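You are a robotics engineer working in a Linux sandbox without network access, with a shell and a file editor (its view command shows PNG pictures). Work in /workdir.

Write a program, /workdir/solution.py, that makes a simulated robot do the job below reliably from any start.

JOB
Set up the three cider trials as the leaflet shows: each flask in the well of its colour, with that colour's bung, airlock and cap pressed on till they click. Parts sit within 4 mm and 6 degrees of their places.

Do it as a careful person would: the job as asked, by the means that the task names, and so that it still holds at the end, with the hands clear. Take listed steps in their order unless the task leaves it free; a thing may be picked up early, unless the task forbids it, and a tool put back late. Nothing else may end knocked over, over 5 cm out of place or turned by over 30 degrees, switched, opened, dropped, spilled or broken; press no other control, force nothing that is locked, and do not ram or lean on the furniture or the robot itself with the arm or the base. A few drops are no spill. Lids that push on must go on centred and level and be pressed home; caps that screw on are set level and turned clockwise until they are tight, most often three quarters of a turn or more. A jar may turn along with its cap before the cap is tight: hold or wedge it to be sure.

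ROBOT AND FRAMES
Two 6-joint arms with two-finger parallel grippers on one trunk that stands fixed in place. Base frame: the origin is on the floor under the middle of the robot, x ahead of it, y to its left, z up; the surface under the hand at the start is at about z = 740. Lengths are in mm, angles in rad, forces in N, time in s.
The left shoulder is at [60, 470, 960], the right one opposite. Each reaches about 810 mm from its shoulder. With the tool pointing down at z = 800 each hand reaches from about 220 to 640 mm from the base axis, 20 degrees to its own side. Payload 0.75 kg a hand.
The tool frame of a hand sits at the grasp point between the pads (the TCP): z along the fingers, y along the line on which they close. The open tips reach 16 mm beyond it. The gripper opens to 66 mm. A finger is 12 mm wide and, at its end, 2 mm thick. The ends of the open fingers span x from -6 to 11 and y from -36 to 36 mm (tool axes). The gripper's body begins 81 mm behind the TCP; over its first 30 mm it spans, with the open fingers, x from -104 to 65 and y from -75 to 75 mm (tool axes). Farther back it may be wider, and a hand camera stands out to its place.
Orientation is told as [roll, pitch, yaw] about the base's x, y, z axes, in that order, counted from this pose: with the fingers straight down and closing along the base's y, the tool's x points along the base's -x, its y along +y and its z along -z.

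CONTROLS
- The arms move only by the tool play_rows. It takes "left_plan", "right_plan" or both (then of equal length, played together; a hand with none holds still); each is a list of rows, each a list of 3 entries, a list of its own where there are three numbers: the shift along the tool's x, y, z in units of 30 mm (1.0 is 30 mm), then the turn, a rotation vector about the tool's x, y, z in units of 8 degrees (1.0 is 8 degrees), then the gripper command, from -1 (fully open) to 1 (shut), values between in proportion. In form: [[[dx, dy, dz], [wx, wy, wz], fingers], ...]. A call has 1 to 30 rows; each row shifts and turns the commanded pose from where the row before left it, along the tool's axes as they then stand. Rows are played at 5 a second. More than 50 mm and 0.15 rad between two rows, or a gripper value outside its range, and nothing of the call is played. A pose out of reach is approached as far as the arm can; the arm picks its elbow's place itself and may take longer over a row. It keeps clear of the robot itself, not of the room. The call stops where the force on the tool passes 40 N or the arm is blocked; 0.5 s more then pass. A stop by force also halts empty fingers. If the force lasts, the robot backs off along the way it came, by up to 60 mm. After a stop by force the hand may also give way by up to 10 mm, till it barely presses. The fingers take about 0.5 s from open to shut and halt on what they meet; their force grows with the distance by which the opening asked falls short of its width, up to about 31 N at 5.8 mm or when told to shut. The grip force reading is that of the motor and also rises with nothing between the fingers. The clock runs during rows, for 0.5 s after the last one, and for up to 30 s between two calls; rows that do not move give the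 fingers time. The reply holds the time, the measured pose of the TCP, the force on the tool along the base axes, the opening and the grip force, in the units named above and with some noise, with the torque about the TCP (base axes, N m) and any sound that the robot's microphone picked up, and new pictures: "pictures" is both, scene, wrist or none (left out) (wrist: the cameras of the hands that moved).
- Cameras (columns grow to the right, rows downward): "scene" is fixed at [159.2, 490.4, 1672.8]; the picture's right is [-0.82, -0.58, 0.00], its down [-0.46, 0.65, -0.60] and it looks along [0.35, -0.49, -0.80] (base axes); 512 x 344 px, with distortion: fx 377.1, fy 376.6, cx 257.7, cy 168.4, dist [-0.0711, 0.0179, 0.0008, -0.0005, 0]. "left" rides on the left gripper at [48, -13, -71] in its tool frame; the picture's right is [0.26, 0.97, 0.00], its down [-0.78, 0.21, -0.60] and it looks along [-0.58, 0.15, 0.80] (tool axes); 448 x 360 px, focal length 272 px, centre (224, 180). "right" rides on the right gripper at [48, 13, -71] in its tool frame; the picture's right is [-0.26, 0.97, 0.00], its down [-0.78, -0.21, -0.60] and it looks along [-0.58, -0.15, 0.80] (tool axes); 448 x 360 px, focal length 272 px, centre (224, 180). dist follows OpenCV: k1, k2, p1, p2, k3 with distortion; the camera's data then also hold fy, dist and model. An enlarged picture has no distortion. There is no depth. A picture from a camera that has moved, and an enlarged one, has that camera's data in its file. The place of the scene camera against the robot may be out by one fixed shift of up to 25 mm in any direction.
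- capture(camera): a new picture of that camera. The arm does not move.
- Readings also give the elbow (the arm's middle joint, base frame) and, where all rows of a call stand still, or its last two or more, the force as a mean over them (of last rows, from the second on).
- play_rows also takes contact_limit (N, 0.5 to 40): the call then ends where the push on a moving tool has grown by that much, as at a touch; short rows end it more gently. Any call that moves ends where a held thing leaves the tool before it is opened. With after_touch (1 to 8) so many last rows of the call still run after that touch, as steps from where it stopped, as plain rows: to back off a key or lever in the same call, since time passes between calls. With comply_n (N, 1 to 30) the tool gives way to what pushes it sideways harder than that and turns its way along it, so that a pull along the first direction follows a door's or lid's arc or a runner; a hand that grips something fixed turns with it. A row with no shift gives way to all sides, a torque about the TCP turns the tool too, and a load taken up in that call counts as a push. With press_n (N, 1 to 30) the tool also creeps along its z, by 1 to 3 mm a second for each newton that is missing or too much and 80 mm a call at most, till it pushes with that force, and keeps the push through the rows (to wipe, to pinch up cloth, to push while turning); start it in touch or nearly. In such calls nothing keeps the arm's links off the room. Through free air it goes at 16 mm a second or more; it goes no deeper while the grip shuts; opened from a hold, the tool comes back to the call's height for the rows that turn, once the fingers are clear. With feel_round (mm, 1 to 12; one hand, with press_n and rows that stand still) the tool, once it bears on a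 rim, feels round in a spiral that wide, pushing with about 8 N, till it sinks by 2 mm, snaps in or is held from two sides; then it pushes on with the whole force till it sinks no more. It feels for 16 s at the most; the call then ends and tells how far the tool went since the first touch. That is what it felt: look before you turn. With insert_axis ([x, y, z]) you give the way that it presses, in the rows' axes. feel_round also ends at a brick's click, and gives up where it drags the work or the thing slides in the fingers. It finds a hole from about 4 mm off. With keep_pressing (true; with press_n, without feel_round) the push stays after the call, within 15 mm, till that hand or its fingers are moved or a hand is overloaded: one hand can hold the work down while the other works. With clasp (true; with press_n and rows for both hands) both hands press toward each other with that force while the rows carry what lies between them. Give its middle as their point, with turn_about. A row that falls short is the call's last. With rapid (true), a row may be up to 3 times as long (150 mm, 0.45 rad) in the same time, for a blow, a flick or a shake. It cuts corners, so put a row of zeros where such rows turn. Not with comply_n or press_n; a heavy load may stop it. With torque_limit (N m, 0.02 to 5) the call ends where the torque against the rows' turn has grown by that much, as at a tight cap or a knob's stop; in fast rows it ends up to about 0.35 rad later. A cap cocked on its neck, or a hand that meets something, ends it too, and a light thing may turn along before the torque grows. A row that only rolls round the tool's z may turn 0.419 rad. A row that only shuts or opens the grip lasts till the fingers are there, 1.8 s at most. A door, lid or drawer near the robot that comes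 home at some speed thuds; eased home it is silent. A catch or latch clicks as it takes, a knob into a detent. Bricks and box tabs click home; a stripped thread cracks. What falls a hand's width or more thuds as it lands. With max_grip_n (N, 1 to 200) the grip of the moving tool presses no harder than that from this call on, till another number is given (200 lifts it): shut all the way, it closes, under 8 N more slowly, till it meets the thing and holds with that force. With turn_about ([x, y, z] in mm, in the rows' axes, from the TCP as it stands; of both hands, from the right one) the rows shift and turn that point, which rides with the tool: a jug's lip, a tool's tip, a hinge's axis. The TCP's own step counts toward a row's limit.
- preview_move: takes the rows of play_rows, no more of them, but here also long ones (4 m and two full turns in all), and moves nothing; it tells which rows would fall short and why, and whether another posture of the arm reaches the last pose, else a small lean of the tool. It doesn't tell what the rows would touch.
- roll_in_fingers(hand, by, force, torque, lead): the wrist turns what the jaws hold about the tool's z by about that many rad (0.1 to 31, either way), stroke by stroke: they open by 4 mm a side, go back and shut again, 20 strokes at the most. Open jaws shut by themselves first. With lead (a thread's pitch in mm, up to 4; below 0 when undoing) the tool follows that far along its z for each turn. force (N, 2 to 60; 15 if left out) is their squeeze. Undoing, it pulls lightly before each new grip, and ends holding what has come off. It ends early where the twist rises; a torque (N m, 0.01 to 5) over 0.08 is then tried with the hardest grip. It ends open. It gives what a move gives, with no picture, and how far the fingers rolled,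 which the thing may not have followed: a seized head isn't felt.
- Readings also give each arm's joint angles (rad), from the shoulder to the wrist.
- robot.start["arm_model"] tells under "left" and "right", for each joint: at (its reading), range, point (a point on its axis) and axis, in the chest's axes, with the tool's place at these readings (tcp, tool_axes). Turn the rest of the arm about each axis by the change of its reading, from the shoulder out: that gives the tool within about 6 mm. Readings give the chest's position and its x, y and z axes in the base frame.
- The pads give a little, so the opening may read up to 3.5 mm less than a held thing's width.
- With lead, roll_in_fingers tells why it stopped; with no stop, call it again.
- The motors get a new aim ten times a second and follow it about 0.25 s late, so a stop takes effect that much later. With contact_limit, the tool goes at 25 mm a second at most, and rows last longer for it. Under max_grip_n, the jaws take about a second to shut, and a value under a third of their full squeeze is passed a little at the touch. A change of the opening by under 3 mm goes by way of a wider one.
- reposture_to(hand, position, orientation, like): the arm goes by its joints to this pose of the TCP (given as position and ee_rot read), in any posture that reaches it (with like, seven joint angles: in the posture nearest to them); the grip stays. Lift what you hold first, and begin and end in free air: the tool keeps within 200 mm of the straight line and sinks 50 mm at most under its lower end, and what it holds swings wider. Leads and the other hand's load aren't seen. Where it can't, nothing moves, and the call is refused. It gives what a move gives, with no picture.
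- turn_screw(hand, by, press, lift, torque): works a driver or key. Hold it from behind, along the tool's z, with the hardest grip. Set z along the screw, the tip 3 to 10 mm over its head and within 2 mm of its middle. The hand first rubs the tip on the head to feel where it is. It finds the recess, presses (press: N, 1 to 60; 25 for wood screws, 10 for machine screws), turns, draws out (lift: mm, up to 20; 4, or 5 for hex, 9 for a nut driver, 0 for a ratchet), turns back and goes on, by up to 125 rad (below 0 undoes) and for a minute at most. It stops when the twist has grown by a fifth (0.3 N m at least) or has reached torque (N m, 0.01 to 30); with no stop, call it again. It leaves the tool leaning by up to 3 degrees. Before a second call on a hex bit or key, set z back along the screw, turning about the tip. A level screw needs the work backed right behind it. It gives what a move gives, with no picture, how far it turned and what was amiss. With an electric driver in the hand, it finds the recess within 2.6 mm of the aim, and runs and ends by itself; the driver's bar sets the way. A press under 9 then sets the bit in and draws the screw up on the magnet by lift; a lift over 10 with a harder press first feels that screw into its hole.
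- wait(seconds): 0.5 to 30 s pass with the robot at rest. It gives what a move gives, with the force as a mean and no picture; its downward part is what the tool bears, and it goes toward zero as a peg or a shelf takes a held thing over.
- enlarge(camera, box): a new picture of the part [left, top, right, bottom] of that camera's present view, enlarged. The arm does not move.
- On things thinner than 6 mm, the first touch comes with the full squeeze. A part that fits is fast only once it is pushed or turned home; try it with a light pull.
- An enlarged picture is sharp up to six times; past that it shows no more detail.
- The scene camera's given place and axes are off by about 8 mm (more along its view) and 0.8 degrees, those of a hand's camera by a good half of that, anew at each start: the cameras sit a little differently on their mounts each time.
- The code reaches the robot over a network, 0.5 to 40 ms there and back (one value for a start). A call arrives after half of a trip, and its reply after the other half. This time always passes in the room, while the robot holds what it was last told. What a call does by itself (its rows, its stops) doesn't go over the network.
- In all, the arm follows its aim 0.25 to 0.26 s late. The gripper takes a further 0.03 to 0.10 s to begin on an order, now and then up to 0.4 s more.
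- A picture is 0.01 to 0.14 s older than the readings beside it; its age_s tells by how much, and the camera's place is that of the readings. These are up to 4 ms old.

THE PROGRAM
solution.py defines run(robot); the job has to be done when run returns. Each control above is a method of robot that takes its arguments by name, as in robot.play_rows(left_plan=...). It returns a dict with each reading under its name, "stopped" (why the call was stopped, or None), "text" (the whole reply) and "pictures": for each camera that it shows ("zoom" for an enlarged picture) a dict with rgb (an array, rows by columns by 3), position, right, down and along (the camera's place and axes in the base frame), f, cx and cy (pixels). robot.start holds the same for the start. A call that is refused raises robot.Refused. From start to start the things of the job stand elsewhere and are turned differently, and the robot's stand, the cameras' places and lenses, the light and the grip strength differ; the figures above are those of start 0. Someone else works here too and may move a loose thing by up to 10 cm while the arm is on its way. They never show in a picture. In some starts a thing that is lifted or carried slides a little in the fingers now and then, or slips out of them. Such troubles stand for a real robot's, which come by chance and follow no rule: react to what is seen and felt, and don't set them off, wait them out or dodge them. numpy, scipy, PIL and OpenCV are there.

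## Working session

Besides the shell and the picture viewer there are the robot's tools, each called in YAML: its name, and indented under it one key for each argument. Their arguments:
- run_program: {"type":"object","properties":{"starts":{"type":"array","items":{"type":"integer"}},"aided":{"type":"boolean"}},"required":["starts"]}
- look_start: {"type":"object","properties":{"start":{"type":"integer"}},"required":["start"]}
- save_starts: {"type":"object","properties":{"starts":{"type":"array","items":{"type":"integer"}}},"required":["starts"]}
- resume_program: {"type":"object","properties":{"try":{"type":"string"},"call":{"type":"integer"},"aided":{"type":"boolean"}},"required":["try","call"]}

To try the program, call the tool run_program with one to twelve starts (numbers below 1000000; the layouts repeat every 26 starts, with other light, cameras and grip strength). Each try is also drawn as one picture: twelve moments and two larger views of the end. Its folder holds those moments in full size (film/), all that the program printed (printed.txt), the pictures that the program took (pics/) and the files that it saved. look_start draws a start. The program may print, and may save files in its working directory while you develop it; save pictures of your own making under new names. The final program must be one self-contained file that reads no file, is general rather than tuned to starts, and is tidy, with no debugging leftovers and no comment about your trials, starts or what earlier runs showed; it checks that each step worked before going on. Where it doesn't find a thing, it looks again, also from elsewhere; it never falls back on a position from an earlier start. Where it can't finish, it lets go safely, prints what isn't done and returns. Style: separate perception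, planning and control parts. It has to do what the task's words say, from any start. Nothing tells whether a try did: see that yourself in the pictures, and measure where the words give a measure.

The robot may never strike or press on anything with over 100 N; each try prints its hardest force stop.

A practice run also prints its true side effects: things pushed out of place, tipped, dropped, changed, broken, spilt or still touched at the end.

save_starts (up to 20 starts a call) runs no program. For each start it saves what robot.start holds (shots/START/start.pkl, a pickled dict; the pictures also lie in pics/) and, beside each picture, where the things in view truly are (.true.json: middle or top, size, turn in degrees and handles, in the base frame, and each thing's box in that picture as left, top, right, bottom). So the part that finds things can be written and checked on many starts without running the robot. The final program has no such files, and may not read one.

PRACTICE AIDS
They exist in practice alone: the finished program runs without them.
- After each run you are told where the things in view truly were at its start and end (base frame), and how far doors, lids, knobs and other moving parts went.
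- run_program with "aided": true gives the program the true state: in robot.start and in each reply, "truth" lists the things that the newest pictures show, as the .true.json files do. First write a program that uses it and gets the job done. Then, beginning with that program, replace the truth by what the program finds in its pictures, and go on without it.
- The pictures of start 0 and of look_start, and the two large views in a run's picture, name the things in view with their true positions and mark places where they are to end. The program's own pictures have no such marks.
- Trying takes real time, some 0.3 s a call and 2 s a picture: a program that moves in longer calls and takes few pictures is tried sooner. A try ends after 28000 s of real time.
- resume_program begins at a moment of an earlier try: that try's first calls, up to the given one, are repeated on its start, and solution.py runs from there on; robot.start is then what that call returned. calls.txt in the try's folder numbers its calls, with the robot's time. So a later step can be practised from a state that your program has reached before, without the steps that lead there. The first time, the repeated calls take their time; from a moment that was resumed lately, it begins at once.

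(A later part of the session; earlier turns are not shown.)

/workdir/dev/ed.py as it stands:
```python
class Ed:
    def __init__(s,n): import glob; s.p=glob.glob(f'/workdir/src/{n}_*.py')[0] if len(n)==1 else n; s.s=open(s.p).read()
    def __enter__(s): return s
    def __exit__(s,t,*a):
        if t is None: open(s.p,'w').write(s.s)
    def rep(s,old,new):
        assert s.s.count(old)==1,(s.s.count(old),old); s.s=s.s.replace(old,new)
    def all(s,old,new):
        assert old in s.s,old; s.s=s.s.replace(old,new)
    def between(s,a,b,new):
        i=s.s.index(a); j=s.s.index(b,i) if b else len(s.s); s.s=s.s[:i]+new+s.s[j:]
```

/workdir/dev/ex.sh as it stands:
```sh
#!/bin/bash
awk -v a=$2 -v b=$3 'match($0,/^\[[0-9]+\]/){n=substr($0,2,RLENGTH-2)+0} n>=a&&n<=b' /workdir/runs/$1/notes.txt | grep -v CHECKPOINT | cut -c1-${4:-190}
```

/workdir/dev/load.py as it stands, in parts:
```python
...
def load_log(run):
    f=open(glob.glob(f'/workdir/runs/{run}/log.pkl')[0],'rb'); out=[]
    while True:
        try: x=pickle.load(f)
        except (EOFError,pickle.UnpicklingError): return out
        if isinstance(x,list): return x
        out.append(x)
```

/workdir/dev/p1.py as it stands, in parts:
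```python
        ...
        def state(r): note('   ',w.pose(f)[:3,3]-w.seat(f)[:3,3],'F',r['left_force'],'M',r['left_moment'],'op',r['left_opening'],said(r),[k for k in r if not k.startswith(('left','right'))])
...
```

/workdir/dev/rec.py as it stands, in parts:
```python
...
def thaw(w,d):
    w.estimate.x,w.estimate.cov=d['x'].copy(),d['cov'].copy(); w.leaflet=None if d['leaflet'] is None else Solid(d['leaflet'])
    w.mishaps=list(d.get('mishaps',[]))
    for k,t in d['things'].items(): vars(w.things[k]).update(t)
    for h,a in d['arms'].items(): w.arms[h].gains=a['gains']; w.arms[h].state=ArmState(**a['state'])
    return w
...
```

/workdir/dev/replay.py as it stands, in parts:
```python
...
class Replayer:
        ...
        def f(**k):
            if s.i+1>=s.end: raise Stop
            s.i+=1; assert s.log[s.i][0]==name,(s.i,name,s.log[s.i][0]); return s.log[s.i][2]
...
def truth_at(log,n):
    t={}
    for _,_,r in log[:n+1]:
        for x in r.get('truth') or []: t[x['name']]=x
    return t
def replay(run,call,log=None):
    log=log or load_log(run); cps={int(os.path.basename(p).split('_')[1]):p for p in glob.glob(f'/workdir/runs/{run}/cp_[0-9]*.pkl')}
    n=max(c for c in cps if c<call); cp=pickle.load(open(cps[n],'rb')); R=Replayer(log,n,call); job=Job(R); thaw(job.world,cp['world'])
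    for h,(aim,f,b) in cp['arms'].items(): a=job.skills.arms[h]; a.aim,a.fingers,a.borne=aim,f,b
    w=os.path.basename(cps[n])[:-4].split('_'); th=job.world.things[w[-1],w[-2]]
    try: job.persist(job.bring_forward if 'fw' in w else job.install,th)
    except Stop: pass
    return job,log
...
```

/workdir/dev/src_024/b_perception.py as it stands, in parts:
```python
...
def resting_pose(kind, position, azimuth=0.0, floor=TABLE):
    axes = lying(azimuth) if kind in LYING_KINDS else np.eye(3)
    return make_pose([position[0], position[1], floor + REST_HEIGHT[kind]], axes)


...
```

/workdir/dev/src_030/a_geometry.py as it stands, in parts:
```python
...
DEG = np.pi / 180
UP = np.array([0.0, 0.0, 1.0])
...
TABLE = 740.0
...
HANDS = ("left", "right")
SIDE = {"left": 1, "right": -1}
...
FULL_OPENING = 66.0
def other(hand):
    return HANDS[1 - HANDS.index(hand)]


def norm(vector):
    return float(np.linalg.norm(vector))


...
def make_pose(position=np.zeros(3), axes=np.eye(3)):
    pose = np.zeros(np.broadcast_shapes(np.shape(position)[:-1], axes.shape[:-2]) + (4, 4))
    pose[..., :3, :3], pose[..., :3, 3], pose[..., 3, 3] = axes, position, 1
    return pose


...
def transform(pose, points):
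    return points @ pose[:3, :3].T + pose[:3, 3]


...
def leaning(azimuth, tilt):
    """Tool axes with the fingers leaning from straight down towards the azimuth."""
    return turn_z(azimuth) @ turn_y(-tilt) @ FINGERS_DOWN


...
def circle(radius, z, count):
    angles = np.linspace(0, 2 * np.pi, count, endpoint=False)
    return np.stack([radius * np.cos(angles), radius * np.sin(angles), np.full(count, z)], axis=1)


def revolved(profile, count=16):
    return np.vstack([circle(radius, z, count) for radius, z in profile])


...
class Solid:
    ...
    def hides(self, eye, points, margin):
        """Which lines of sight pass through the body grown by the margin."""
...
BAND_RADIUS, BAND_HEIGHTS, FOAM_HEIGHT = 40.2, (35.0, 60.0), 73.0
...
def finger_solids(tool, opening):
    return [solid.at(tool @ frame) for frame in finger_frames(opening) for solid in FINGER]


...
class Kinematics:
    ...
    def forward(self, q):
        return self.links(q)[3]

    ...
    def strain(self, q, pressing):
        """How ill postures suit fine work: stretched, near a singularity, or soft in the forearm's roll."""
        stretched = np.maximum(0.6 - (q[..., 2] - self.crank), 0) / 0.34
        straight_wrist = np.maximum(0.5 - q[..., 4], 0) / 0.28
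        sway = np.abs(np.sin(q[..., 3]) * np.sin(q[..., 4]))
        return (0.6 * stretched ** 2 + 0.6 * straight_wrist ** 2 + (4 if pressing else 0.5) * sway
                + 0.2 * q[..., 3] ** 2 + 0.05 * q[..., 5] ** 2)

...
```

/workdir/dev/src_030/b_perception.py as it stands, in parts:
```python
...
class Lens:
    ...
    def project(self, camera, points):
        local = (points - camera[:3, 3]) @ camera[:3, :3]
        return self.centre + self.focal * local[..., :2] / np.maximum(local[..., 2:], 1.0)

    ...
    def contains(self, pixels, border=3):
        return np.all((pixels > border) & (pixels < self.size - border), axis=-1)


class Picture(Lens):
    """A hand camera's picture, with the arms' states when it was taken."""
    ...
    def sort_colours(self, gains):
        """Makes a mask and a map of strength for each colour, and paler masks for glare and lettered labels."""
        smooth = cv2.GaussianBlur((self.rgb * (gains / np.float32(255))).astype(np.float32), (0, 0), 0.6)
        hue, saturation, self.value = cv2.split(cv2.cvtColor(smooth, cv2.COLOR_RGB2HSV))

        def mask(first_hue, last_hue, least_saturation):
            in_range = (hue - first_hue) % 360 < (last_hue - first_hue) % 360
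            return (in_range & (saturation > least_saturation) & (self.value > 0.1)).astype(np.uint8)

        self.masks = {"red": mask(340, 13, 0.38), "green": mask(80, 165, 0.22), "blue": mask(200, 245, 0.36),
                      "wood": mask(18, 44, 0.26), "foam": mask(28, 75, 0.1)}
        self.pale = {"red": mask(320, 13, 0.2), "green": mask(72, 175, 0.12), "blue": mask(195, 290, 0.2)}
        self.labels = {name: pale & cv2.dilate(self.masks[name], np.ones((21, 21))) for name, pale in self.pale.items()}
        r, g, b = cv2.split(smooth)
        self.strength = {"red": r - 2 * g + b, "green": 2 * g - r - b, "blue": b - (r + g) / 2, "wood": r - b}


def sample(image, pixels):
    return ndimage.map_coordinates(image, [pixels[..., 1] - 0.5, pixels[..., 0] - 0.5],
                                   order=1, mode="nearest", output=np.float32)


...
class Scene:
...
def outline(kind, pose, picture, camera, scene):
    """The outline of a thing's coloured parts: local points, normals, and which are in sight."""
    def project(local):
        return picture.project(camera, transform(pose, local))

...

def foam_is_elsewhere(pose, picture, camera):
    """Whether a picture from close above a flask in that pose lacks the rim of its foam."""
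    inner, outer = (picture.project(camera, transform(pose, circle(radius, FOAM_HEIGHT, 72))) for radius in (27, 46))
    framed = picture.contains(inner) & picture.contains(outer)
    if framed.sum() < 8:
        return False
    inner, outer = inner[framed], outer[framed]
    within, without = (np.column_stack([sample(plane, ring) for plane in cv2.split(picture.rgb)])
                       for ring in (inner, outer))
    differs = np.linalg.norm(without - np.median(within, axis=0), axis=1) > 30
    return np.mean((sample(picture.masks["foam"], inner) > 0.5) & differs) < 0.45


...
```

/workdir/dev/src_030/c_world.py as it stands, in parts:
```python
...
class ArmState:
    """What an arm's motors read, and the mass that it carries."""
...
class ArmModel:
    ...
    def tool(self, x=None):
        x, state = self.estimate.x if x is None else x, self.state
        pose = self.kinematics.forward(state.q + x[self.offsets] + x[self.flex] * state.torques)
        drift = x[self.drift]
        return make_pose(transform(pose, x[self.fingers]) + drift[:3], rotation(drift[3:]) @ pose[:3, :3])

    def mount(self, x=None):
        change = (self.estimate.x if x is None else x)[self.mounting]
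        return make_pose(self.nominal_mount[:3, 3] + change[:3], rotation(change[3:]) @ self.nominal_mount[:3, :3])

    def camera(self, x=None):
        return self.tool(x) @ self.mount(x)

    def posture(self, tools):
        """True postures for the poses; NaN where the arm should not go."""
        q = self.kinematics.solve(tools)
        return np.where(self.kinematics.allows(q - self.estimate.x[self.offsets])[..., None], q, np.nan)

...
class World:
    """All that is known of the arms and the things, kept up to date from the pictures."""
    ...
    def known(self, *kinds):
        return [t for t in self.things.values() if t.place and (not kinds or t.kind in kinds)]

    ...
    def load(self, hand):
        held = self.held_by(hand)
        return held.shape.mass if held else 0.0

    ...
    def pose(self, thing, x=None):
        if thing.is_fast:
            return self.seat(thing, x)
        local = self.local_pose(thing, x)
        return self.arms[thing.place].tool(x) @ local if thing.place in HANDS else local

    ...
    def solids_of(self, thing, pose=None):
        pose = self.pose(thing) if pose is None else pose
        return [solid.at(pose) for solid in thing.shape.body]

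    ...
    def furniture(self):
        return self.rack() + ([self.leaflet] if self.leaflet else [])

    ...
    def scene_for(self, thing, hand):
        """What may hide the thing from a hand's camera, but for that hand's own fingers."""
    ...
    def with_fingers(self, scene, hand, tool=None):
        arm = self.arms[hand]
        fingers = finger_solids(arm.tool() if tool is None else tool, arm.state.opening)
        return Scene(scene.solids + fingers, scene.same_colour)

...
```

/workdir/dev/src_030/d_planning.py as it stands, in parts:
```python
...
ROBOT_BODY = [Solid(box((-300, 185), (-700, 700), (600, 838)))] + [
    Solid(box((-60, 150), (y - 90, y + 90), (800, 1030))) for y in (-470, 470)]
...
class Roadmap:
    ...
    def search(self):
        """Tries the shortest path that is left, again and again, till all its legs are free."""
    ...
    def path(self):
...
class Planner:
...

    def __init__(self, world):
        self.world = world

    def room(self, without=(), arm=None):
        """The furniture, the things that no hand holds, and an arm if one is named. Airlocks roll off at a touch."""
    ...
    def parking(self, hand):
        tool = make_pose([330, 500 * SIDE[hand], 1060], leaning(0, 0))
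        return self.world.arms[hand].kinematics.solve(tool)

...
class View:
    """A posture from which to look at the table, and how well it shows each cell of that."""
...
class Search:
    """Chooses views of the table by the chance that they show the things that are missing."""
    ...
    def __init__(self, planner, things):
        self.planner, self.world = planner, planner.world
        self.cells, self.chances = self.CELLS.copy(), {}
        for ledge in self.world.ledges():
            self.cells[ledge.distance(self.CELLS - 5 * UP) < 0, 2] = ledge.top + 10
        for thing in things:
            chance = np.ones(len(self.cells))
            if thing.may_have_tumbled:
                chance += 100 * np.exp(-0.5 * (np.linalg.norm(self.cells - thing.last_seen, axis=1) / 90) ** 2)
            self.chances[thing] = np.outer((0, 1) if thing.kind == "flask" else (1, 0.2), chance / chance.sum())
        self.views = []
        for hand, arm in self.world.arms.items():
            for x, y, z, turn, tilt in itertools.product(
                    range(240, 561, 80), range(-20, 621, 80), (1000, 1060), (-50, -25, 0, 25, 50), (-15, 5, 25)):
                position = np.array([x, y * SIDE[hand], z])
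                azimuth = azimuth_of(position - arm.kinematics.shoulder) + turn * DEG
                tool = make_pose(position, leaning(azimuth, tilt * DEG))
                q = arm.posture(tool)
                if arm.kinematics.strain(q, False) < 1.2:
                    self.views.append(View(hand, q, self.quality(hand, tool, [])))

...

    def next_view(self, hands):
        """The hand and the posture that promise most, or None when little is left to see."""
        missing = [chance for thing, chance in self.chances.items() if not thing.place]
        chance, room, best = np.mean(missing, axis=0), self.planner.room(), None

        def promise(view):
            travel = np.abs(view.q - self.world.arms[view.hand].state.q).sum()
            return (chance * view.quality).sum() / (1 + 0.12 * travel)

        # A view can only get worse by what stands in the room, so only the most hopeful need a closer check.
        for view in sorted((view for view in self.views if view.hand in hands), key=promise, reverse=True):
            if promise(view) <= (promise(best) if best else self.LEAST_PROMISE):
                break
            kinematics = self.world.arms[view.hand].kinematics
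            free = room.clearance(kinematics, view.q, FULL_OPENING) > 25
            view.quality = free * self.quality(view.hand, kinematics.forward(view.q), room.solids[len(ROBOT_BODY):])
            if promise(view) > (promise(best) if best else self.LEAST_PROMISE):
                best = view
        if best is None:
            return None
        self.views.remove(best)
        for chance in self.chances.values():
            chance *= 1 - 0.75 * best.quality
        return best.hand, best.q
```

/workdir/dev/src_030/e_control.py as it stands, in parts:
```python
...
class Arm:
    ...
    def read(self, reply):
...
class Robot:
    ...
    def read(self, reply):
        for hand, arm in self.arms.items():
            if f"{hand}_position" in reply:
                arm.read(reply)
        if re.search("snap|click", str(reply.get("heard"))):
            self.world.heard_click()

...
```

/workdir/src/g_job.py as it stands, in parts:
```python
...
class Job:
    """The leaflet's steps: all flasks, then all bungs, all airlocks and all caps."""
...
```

View /workdir/dev/m.png

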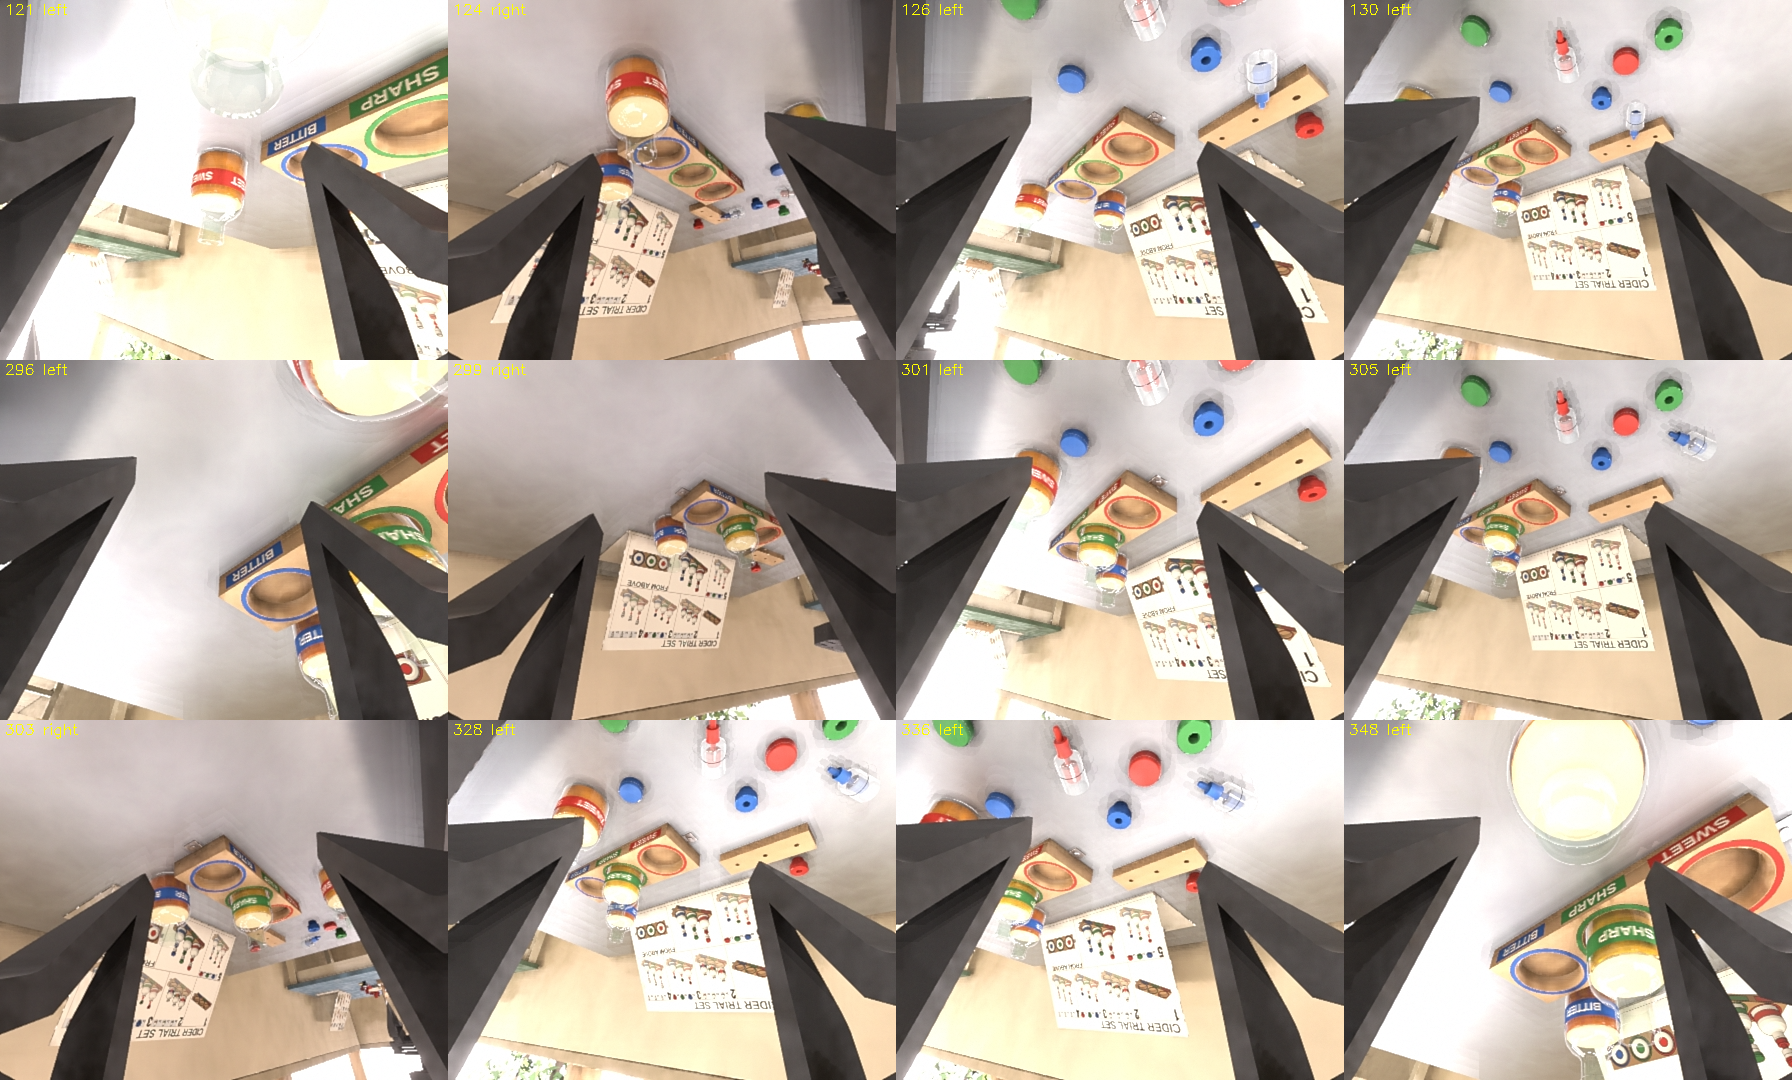

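```bash
cd /workdir && cat dev/replay.py dev/load.py; cat dev/tum1.py | head -40; ls dev; bash dev/ex.sh 030_start223 340 350 200
```

```text
# replay(run, call): the Job as it stood right before that call, by re-running that run's code on the logged replies
import glob,pickle,sys,os,re as _re
_src=os.environ.get('SRC','src')
for _p in sorted(glob.glob(f'/workdir/{_src}/[a-z]_*.py')): exec(compile(open(_p).read(),_p,'exec'))
exec(open('/workdir/dev/load.py').read().split('\n',2)[2])
exec('def thaw'+open('/workdir/dev/rec.py').read().split('def thaw')[1].split('def rel_err')[0])
class Stop(BaseException): pass
class Replayer:
    class Refused(Exception): pass
    def __init__(s,log,i,end): s.log,s.i,s.end,s.start=log,i,end,log[0][2]
    def __getattr__(s,name):
        def f(**k):
            if s.i+1>=s.end: raise Stop
            s.i+=1; assert s.log[s.i][0]==name,(s.i,name,s.log[s.i][0]); return s.log[s.i][2]
        return f
def truth_at(log,n):
    t={}
    for _,_,r in log[:n+1]:
        for x in r.get('truth') or []: t[x['name']]=x
    return t
def replay(run,call,log=None):
    log=log or load_log(run); cps={int(os.path.basename(p).split('_')[1]):p for p in glob.glob(f'/workdir/runs/{run}/cp_[0-9]*.pkl')}
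    n=max(c for c in cps if c<call); cp=pickle.load(open(cps[n],'rb')); R=Replayer(log,n,call); job=Job(R); thaw(job.world,cp['world'])
    for h,(aim,f,b) in cp['arms'].items(): a=job.skills.arms[h]; a.aim,a.fingers,a.borne=aim,f,b
    w=os.path.basename(cps[n])[:-4].split('_'); th=job.world.things[w[-1],w[-2]]
    try: job.persist(job.bring_forward if 'fw' in w else job.install,th)
    except Stop: pass
    return job,log
def picture_of(job,log,call):
    k,r=log[call][1:]; return Picture(k['camera'],list(r['pictures'].values())[0],{h:a.state for h,a in job.world.arms.items()})
def draw(job,pic,things,k=2):
    w=job.world; pic.sort_colours(w.arms[pic.hand].gains); cam=w.arms[pic.hand].camera(); im=cv2.resize(np.ascontiguousarray(pic.rgb[...,::-1]),None,fx=k,fy=k)
    for t in things:
        m=cv2.resize(pic.masks[t.colour],None,fx=k,fy=k,interpolation=0); im[cv2.morphologyEx(m,cv2.MORPH_GRADIENT,np.ones((2,2)))>0]=(255,255,255)
        P=w.pose(t); pts,_,ok=outline(t.kind,P,pic,cam,w.with_fingers(w.scene_for(t,pic.hand),pic.hand))
        for p,o in zip(pic.project(cam,transform(P,pts)),ok): cv2.circle(im,(int(p[0]*k),int(p[1]*k)),2,(0,255,255) if o else (255,0,255),-1)
    return im
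import glob,pickle,sys,json,time,os
for _p in sorted(glob.glob('/workdir/src/[a-z]_*.py')): exec(compile(open(_p).read(),_p,'exec'))
np.set_printoptions(suppress=True,precision=2,linewidth=200)
NAMES={'sweet cider flask':('flask','red'),'sharp cider flask':('flask','green'),'bitter cider flask':('flask','blue'),'airlock stand':('stand','wood')}
for _k in ('bung','airlock','cap'):
    for _c in COLOURS: NAMES[f'{_c} {_k}']=(_k,_c)
def load_log(run):
    f=open(glob.glob(f'/workdir/runs/{run}/log.pkl')[0],'rb'); out=[]
    while True:
        try: x=pickle.load(f)
        except (EOFError,pickle.UnpicklingError): return out
        if isinstance(x,list): return x
        out.append(x)
# candidates with tumbling allowed, against the truth
import time
exec(open('/workdir/dev/replay.py').read())
def states(run,calls=None,every=1):
    log=load_log(run); cps={int(os.path.basename(p).split('_')[1]):p for p in glob.glob(f'/workdir/runs/{run}/cp_[0-9]*.pkl')}
    job=Job(Replayer(log,0,10**6))
    for c,(name,k,r) in enumerate(log):
        if name not in('capture','enlarge') or (calls and c not in calls) or c%every: continue
        n=min(cps,key=lambda n:abs(n-c))
        thaw(job.world,pickle.load(open(cps[n],'rb'))['world'])
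        job.skills.robot.read(next(log[i][2] for i in range(c,0,-1) if 'left_position' in log[i][2]))
        pic=picture_of(job,log,c); pic.sort_colours(job.world.arms[pic.hand].gains)
        yield c,job,pic,truth_at(log,c),r
def test(run,calls=None,every=1,only=None):
    for c,job,pic,truth,r in states(run,calls,every):
        w=job.world; cam=w.arms[pic.hand].camera()
        for name,key in NAMES.items():
            t=truth.get(name); th=w.things[key]
            if key[0] not in('bung','cap') or not t or t['centre'][2]>757 or (only and not only(t)): continue
            if not pic.contains(pic.project(cam,np.array(t['centre'])),12): continue
            keep=th.place,th.last_seen; th.place,th.last_seen=None,np.zeros(3); t0=time.time()
            S=[s for s in w.candidates(th,pic) if s.convincing]; dt=time.time()-t0
            if S:
                s=S[0]; end_looks_right(s,pic,cam,True); tilt=angle_between(s.pose[:3,2],UP)/DEG; err=norm(transform(s.pose,UP*th.shape.height/2)-t['centre'])
                print('OK ' if abs(tilt-t['tilt'])<15 and err<15 else 'BAD',run,c,name,'true',t['tilt'],f'got {tilt:.0f} err {err:.0f} match {s.match:.2f} sight {s.in_sight:.2f} scale {s.scale:.1f}',[(int(angle_between(s.pose[:3,2],UP)/DEG),round(float(s.score),2)) for s in S[:5]],f'{dt:.1f}s')
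            else: print('-- ',run,c,name,'true',t['tilt'],f'{dt:.1f}s',f'dist {norm(cam[:3,3]-t["centre"]):.0f} f {pic.focal:.0f}')
            th.place,th.last_seen=keep
if __name__=='__main__' and len(sys.argv)>1:
    for run in sys.argv[2:]:
        if sys.argv[1]=='t': test(run,only=lambda t:t['tilt']>10)
        else: test(run,every=int(sys.argv[1]))
a.png
arg.txt
ba0.py
base.py
build.py
c1.txt
c2.txt
cache.pkl
cache.py
chk.py
cl.py
colstat.py
cover.py
crops.py
drop.py
e1.py
e2.py
e3.py
early.py
ed.py
ex.sh
far1.py
far2.py
far3.py
far4.py
fitfinger.py
fitflask.py
fitshape.py
fitshape2.py
fl.py
fl2.py
fl3.py
fo1.py
fr.py
fr2.py
fric.py
fric2.py
fric3.py
fric4.py
full.py
g.png
grip.py
jumps.py
kin0.py
lagan.py
lay.py
layouts.pkl
lf.pkl
lf1.py
lf2.py
lf3.py
load.py
m.png
m0.png
m1.png
m2.png
mklay.py
mklay2.py
mont.py
montage.py
mv.py
nud.py
o1.txt
o2.txt
old.py
p1.py
p2.py
p3.py
p4.py
p5.py
p6.py
pb.py
pic.py
poses5.pkl
prof.out
q4.py
q5.py
quant.py
quant2.py
quant3.py
ramp.png
rec.py
replay.py
res.py
rk.py
s1.py
s2.py
s3.py
seat.py
sim0.py
sim1.py
src_022
src_023
src_024
src_027
src_028
src_029
src_030
src_bak1
src_bak2
src_bak3
sst.py
st0.pkl
surv.py
sv_007_start0.png
sv_007_start12.png
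sv_007_start13.png
sv_007_start16.png
sv_007_start17.png
sv_007_start2.png
sv_007_start20.png
sv_007_start23.png
sv_007_start3.png
sv_007_start5.png
sv_007_start8.png
sv_007_start9.png
t1.py
t2.py
t3.py
t4.py
t5.py
t6.py
t7.py
t73.py
t8.py
t81.py
t9.py
tau.py
tau2.py
top.py
tum1.py
vis0.py
w_007_start0.pkl
w_007_start12.pkl
w_007_start13.pkl
w_007_start16.pkl
w_007_start17.pkl
w_007_start2.pkl
w_007_start20.pkl
w_007_start23.pkl
w_007_start3.pkl
w_007_start5.pkl
w_007_start8.pkl
w_007_start9.pkl
why.py
why2.py
[340] around right 
[341] travel right n=1 to [ 241. -377. 1061.] z [ 0.1   0.42 -0.9 ] off [1.03 2.51 1.47] [ 0.65 -0.2   0.31]
[342] around right gw- bw- gf+ rf+ bf+ gb+ rb+ bb+ ga+ ra- ba+ gc+ rc+ bc- ws+
[343] travel left n=1 to [271. 154. 844.] z [ 0.01  0.01 -1.  ] off [ 1.41  3.71 -2.32] [ 0.49 -0.56  0.09]
[344] around left gw+ gf+ rf+ bc+
[345] close left red flask=True  red flask: est-true [ 1.09 -0.07  0.1 ] tilt est 0.1 true 0 over seat [-170.18  -36.17   -9.25]
take red flask left cost 0.10 widths [36 36] sq True q [-0.98  0.5   1.55  0.01  1.01 -0.02] open 66 at [325.  75. 740.] z [ 0.05 -0.07 -1.  ]
[346] open left 66 -> 65.6
[347] travel left n=2 to [326.  69. 900.] z [ 0.05 -0.07 -1.  ] off [-1.   -1.92  0.66] [-0.08  0.27 -0.11]
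[348] SETBACK in take: the red flask is not where it was
[349] slide left off [-0.03  1.04 -1.2 ] [0.01 0.17 0.06] F [ 0.2  0.5 -2.2] push None
=== install red flask t=658s
[350] travel right n=1 to [ 318. -380. 1058.] z [ 0.15  0.39 -0.91] off [-2.32 -0.32 -1.92] [-0.07  0.24 -0.21]
```

```bash
cd /workdir && cat > dev/hl.py <<'E'
# collects the pictures from close above a flask
import os,sys
exec(open('/workdir/dev/replay.py').read())
out=[]
FL={'red':'sweet cider flask','green':'sharp cider flask','blue':'bitter cider flask'}
for d in sorted(glob.glob(f'/workdir/runs/{sys.argv[1]}_*')):
    run=os.path.basename(d); log=load_log(run)
    cps=sorted((int(os.path.basename(p).split('_')[1]),p) for p in glob.glob(d+'/cp_[0-9]*.pkl'))
    old=World.has_left
    def hook(s,flask,pic):
        r=old(s,flask,pic); c=next(i for i,(n,k,x) in enumerate(log) if n=='capture' and list(x['pictures'].values())[0]['rgb'] is pic.rgb)
        t=np.array(truth_at(log,c)[FL[flask.colour]]['centre']); a=s.arms[pic.hand]
        out.append(dict(run=run,call=c,pose=s.pose(flask),camera=a.camera(),data=list(log[c][2]['pictures'].values())[0],gains=a.gains,off=norm((t-s.pose(flask)[:3,3])[:2]),old=r,colour=flask.colour,hand=pic.hand,tool=a.tool(),opening=a.state.opening))
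        return r
    World.has_left=hook
    for (n,p),(m,_) in zip(cps,cps[1:]+[(len(log),0)]):
        if 'flask' in p and m-n<120 or 'flask' in p and n<420:
            try: replay(run,m,log)
            except AssertionError as e: print(run,n,'diverged',e)
    World.has_left=old
    print(run,len(out),flush=True)
pickle.dump(out,open(f'/workdir/dev/hl_{sys.argv[1]}.pkl','wb'))
E
(SRC=dev/src_030 OMP_NUM_THREADS=1 OPENBLAS_NUM_THREADS=1 timeout 560 python dev/hl.py 030 > dev/o1.txt 2>&1 &) ; SRC=dev/src_029 OMP_NUM_THREADS=1 OPENBLAS_NUM_THREADS=1 timeout 560 python dev/hl.py 029 2>&1 | tail -3; tail -3 dev/o1.txt
```

```text
029_start87 83
029_start91 93
029_start94 99
030_start219 32
030_start220 38
030_start222 46
```

```bash
cd /workdir && SRC=dev/src_027 OMP_NUM_THREADS=1 OPENBLAS_NUM_THREADS=1 timeout 560 python dev/hl.py 027 2>&1 | tail -3; tail -3 dev/o1.txt; ls dev/hl_*
```

```text
027_start47 78
027_start49 88
027_start73 96
030_start223 1592 diverged (1623, 'capture', 'play_rows')
030_start223 54
030_start225 62
dev/hl_027.pkl
dev/hl_029.pkl
```

```bash
cd /workdir && sleep 45; tail -2 dev/o1.txt; ls dev/hl_*; cat > dev/hl2.py <<'E'
exec(open('/workdir/dev/load.py').read())
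D=[d for f in sorted(glob.glob('/workdir/dev/hl_*.pkl')) for d in pickle.load(open(f,'rb'))]
for d in D:
    d['pic']=Picture(d['hand'],d['data'],{}); d['pic'].sort_colours(d['gains'])
def share(d):
    pose,picture,camera=d['pose'],d['pic'],d['camera']
    inner, outer = (picture.project(camera, transform(pose, circle(radius, FOAM_HEIGHT, 72))) for radius in (27, 46))
    framed = picture.contains(inner) & picture.contains(outer)
    if framed.sum()<8: return 1,0,0,0
    inner, outer = inner[framed], outer[framed]
    within, without = (np.column_stack([sample(plane, ring) for plane in cv2.split(picture.rgb)]) for ring in (inner, outer))
    differs = np.linalg.norm(without - np.median(within, axis=0), axis=1) > 30
    return np.mean((sample(picture.masks["foam"], inner) > 0.5) & differs),framed.sum(),np.median(within,axis=0),np.median(without,axis=0)
def montage(S,cols=6):
    ims=[]
    for d in S:
        im=np.ascontiguousarray(d['pic'].rgb[...,::-1]).copy()
        for r in (27,46):
            for p in d['pic'].project(d['camera'],transform(d['pose'],circle(r,FOAM_HEIGHT,72))): cv2.circle(im,(int(p[0]),int(p[1])),1,(255,0,255),-1)
        im=cv2.resize(im[:240],(299,160)); cv2.putText(im,f"{d['run'][1:3]}_{d['run'][9:]} {d['call']} off {d['off']:.0f}",(2,154),0,0.45,(0,0,255)); ims.append(im)
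    while len(ims)%cols: ims.append(np.zeros_like(ims[0]))
    cv2.imwrite('/workdir/dev/m.png',np.vstack([np.hstack(ims[i:i+cols]) for i in range(0,len(ims),cols)]))
if __name__=='__main__':
    print(len(D))
    S=[d for d in D if d['off']>12 or share(d)[0]<0.75]
    for d in S: s=share(d); print(d['run'],d['call'],f"off {d['off']:.0f}",d['old'],f'{s[0]:.2f}',*s[1:])
    montage(S[:36])
E
python dev/hl2.py
```

```text
030_start228 86
030_start229 94
dev/hl_027.pkl
dev/hl_029.pkl
dev/hl_030.pkl
289
027_start29 105 off 2 True 0.37 51 [254.72 245.83 180.18] [169.55 156.27 146.81]
027_start29 167 off 2 False 0.66 61 [254.64 236.   174.53] [168.38 156.29 145.29]
027_start34 146 off 83 True 0.00 59 [111.88  99.34  94.63] [121.   103.86  99.51]
029_start73 172 off 100 True 0.18 50 [151.34 149.19 148.69] [152.36 149.12 150.59]
029_start82 161 off 2 True 0.10 61 [255.   254.11 208.95] [190.8  174.55 168.82]
029_start82 179 off 3 False 0.72 46 [254.99 241.24 186.71] [193.91 180.84 176.4 ]
029_start82 232 off 3 False 0.68 53 [254.9  239.92 195.7 ] [188.07 175.68 170.31]
029_start82 234 off 3 False 0.46 54 [254.87 245.1  198.7 ] [191.71 179.81 175.05]
029_start87 168 off 62 True 0.11 54 [131.89 129.79 131.36] [131.49 130.5  135.4 ]
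029_start94 137 off 12 False 1.00 31 [166.93 154.84 118.8 ] [96.72 95.03 88.48]
029_start94 139 off 12 False 1.00 40 [155.42 142.15 106.12] [97.27 94.79 90.5 ]
030_start223 121 off 1 True 0.00 33 [254.9  254.82 243.43] [254.39 254.39 254.11]
030_start223 296 off 86 True 0.00 53 [227.33 220.37 217.81] [223.08 214.83 211.07]
030_start223 348 off 1 True 0.00 52 [254.75 254.75 237.78] [229.67 219.78 215.12]
030_start223 1620 off 1 True 0.00 43 [254.81 254.89 246.03] [239.19 234.99 221.58]
```

View /workdir/dev/m.png

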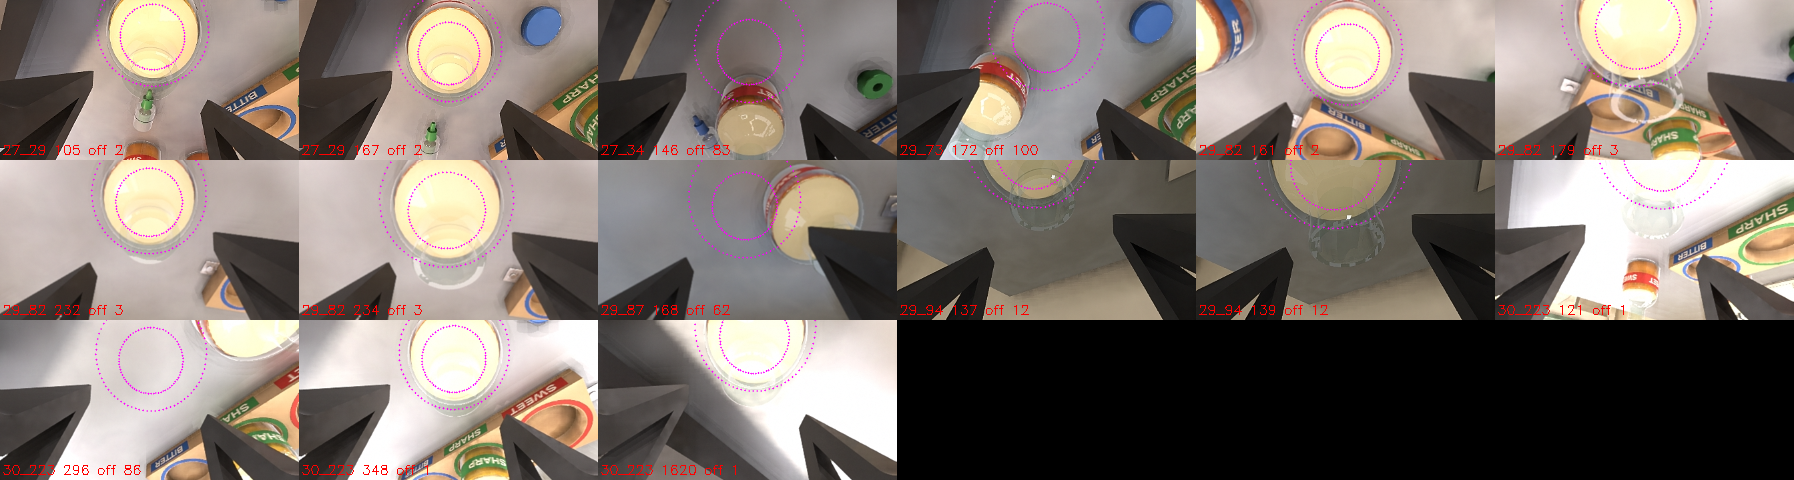

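```bash
cd /workdir && python - <<'E'
exec(open('/workdir/dev/ed.py').read())
with Ed('b') as e:
    e.rep('''        self.masks = {"red": mask(340, 13, 0.38), "green": mask(80, 165, 0.22), "blue": mask(200, 245, 0.36),
                      "wood": mask(18, 44, 0.26), "foam": mask(28, 75, 0.1)}
''','''        self.washed_out = (self.rgb[..., :2].min(axis=-1) > 245).astype(np.uint8)
        self.masks = {"red": mask(340, 13, 0.38), "green": mask(80, 165, 0.22), "blue": mask(200, 245, 0.36),
                      "wood": mask(18, 44, 0.26), "foam": mask(28, 75, 0.1) | self.washed_out}
''')
    e.rep('''    """Whether a picture from close above a flask in that pose lacks the rim of its foam."""
''','''    """Whether a picture from close above a flask in that pose lacks the rim of its foam, and not for glare."""
''')
    e.rep('''    differs = np.linalg.norm(without - np.median(within, axis=0), axis=1) > 30
    return np.mean((sample(picture.masks["foam"], inner) > 0.5) & differs) < 0.45
''','''    differs = np.linalg.norm(without - np.median(within, axis=0), axis=1) > 30
    return np.mean(np.maximum(sample(picture.masks["foam"], inner) * differs, sample(picture.washed_out, inner))) < 0.4
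''')
E
cat > dev/hl3.py <<'E'
__name__='x'
exec(open('/workdir/dev/hl2.py').read())
src=open('/workdir/src/b_perception.py').read().split('def foam_is_elsewhere')[1].split('\ndef ')[0]
exec('def sc'+src.replace(' < 0.4\n','\n').replace('return False','return 1'))
R=sorted((float(sc(d['pose'],d['pic'],d['camera'])),d['off'],d['run'],d['call']) for d in D)
for r in R[:10]: print(r)
E
python dev/hl3.py
cat > dev/srch.py <<'E'
# how many views till a lost flask is in plain sight
import os,sys,time
exec(open('/workdir/dev/replay.py').read())
run=sys.argv[1]; log=load_log(run); cps=sorted((int(os.path.basename(p).split('_')[1]),p) for p in glob.glob(f'/workdir/runs/{run}/cp_[0-9]*red_flask.pkl'))
cp=pickle.load(open(cps[0][1],'rb')); rng=np.random.default_rng(1); res=[]
for xy in [(324,75),(273,0),(240,-100),(260,200),(300,-350),(420,-560),(620,-400),(700,-250),(360,-40),(250,450),(600,480),(640,60)]:
    job=Job(Replayer(log,0,1)); w=thaw(job.world,cp['world']); f=w.things['flask','red']; P=resting_pose('flask',xy); a=rng.uniform(0,7)
    f.place=None; f.last_seen=np.array([xy[0]+80*np.cos(a),xy[1]+80*np.sin(a),TABLE]); t0=time.time()
    S=Search(job.planner,[f]); t1=time.time()-t0; hits=[]; n=0
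    while v:=S.next_view(HANDS):
        n+=1; h,q=v; arm=w.arms[h]; tool=arm.kinematics.forward(q); cam=tool@arm.mount(); arm.state=ArmState(q,66,arm.state.torques)
        w.arms[other(h)].state=ArmState(job.planner.parking(other(h)),66,arm.state.torques)
        sc=w.with_fingers(w.scene_for(f,h),h,tool); sight=outline('flask',P,arm.lens,cam,sc)[2].mean()
        foam=transform(P,revolved([(14,FOAM_HEIGHT),(28,FOAM_HEIGHT)])); ok=arm.lens.contains(arm.lens.project(cam,foam))
        for s in sc.solids: ok&=~s.hides(cam[:3,3],foam,0)
        el=np.arctan2(cam[2,3]-790,norm(cam[:2,3]-xy))/DEG
        if sight>0.75 and ok.mean()>0.7 and el<60 and norm(cam[:3,3]-P[:3,3])<650: hits.append(n)
    print(xy,'views',n,'hits',hits,f'{t1:.1f}s {time.time()-t0:.1f}s',flush=True)
E
python dev/srch.py 030_start223
```

```text
(0.0, 83.2637191668341, '027_start34', 146)
(0.0, 86.47632190309018, '030_start223', 296)
(0.11576075106859207, 61.968559904555654, '029_start87', 168)
(0.17671340703964233, 100.38411793847665, '029_start73', 172)
(0.7470031976699829, 2.3357313834292595, '029_start86', 176)
(0.7777777910232544, 1.3733793164689776, '030_start228', 138)
(0.7780202031135559, 2.1237979715115443, '030_start228', 227)
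(0.800000011920929, 4.168640051140753, '030_start226', 83)
(0.8297872543334961, 2.431506077455683, '029_start80', 151)
(0.8366819024085999, 2.251138686241239, '029_start82', 196)
(324, 75) views 25 hits [] 3.2s 11.9s
(273, 0) views 25 hits [16] 1.7s 7.9s
(240, -100) views 27 hits [2, 3] 2.3s 8.2s
(260, 200) views 22 hits [11] 2.1s 8.4s
(300, -350) views 23 hits [] 2.3s 8.1s
(420, -560) views 20 hits [] 1.7s 7.9s
(620, -400) views 23 hits [1, 2, 3, 10] 1.7s 9.3s
(700, -250) views 22 hits [4, 7] 2.4s 11.1s
(360, -40) views 28 hits [8] 2.3s 11.0s
(250, 450) views 24 hits [] 2.2s 8.8s
(600, 480) views 25 hits [2, 3, 13, 17, 19] 2.4s 10.0s
(640, 60) views 22 hits [2, 18] 2.3s 9.8s
```

```bash
cd /workdir && python - <<'E'
exec(open('/workdir/dev/ed.py').read())
with Ed('d') as e:
    e.between('''        self.views = []
        for hand, arm in self.world.arms.items():''','''    def next_view(self, hands):''','''        self.views = [view for hand in HANDS for view in self.scattered_views(hand)]

    def scattered_views(self, hand):
        """Easy postures high over the hand's side of the table; other ones for each search."""
        arm = self.world.arms[hand]
        x, y, z, turn, tilt = self.planner.random.uniform((230, -30, 1000, -90, -15), (570, 630, 1060, 90, 28),
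                                                          (1500, 5)).T
        positions = np.column_stack([x, y * SIDE[hand], z])
        outward = positions - arm.kinematics.shoulder
        tools = make_pose(positions, leaning(np.arctan2(outward[:, 1], outward[:, 0]) + turn * DEG, tilt * DEG))
        postures = arm.posture(tools)
        easy = arm.kinematics.strain(postures, False) < 1.2
        return [View(hand, q, self.quality(hand, tool, [])) for q, tool in zip(postures[easy], tools[easy])]

    def quality(self, hand, tool, solids):
        """How well a small part in each cell would be seen from above, and a flask's label from the side."""
        arm = self.world.arms[hand]
        camera, solids = tool @ arm.mount(), finger_solids(tool, FULL_OPENING) + solids
        eye = camera[:3, 3]

        def sight(points, margin):
            seen = arm.lens.contains(arm.lens.project(camera, points), 15 + 2.5 * margin)
            for solid in solids:
                seen[seen] = ~solid.hides(eye, points[seen], margin)
            distance = np.linalg.norm(points - eye, axis=1)
            return seen, distance, (eye[2] - points[:, 2]) / distance

        seen, distance, steepness = sight(self.cells, 4)
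        for_parts = seen * np.clip((620 - distance) / 200, 0, 1) * (steepness > 0.55)
        seen, distance, steepness = sight(self.cells + 45 * UP, 9)
        for_flasks = seen * np.clip((750 - distance) / 250, 0, 1) * np.clip((0.82 - steepness) / 0.1, 0, 1)
        return np.array([for_parts, for_flasks])

''')
    e.rep('''        chance, room, best = np.mean(missing, axis=0), self.planner.room(), None
''','''        chance, room, best = np.mean(missing, axis=0), self.planner.room(), None
        opaque = self.world.furniture() + [solid for t in self.world.known() for solid in self.world.solids_of(t)]
''')
    e.rep('room.solids[len(ROBOT_BODY):])','opaque)')
    e.rep('''    def __init__(self, world):
        self.world = world

    def room(''','''    def __init__(self, world):
        self.world, self.random = world, np.random.default_rng(0)

    def room(''')
E
python dev/srch.py 030_start223
```

```text
(324, 75) views 31 hits [1, 2, 3, 4, 5, 6, 12, 17, 18, 23, 30] 4.1s 14.6s
(273, 0) views 30 hits [1, 2, 3, 4, 5, 7, 11, 12, 25] 3.7s 14.1s
(240, -100) views 32 hits [1, 2, 3, 4, 5, 20, 29] 3.1s 15.5s
(260, 200) views 29 hits [1, 3, 4, 5, 10, 16, 17] 3.6s 14.3s
(300, -350) views 31 hits [1, 2, 3, 4, 11, 15, 28] 3.9s 13.1s
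(420, -560) views 33 hits [1, 2, 3, 4, 8, 12, 18, 19, 28, 32] 3.2s 13.4s
(620, -400) views 29 hits [1, 2, 3, 4, 6, 10, 15, 21, 27] 4.0s 15.1s
(700, -250) views 28 hits [1, 2, 3, 4, 6, 8, 19, 24] 4.0s 16.1s
(360, -40) views 31 hits [1, 2, 3, 4, 5, 6, 18, 28, 31] 3.8s 14.0s
(250, 450) views 34 hits [1, 2, 3, 4, 6, 17, 24] 2.7s 10.9s
(600, 480) views 31 hits [1, 2, 3, 4, 7, 12, 20, 25, 26, 29] 3.1s 13.2s
(640, 60) views 30 hits [1, 2, 3, 5, 6, 10, 13, 30] 4.0s 16.4s
```

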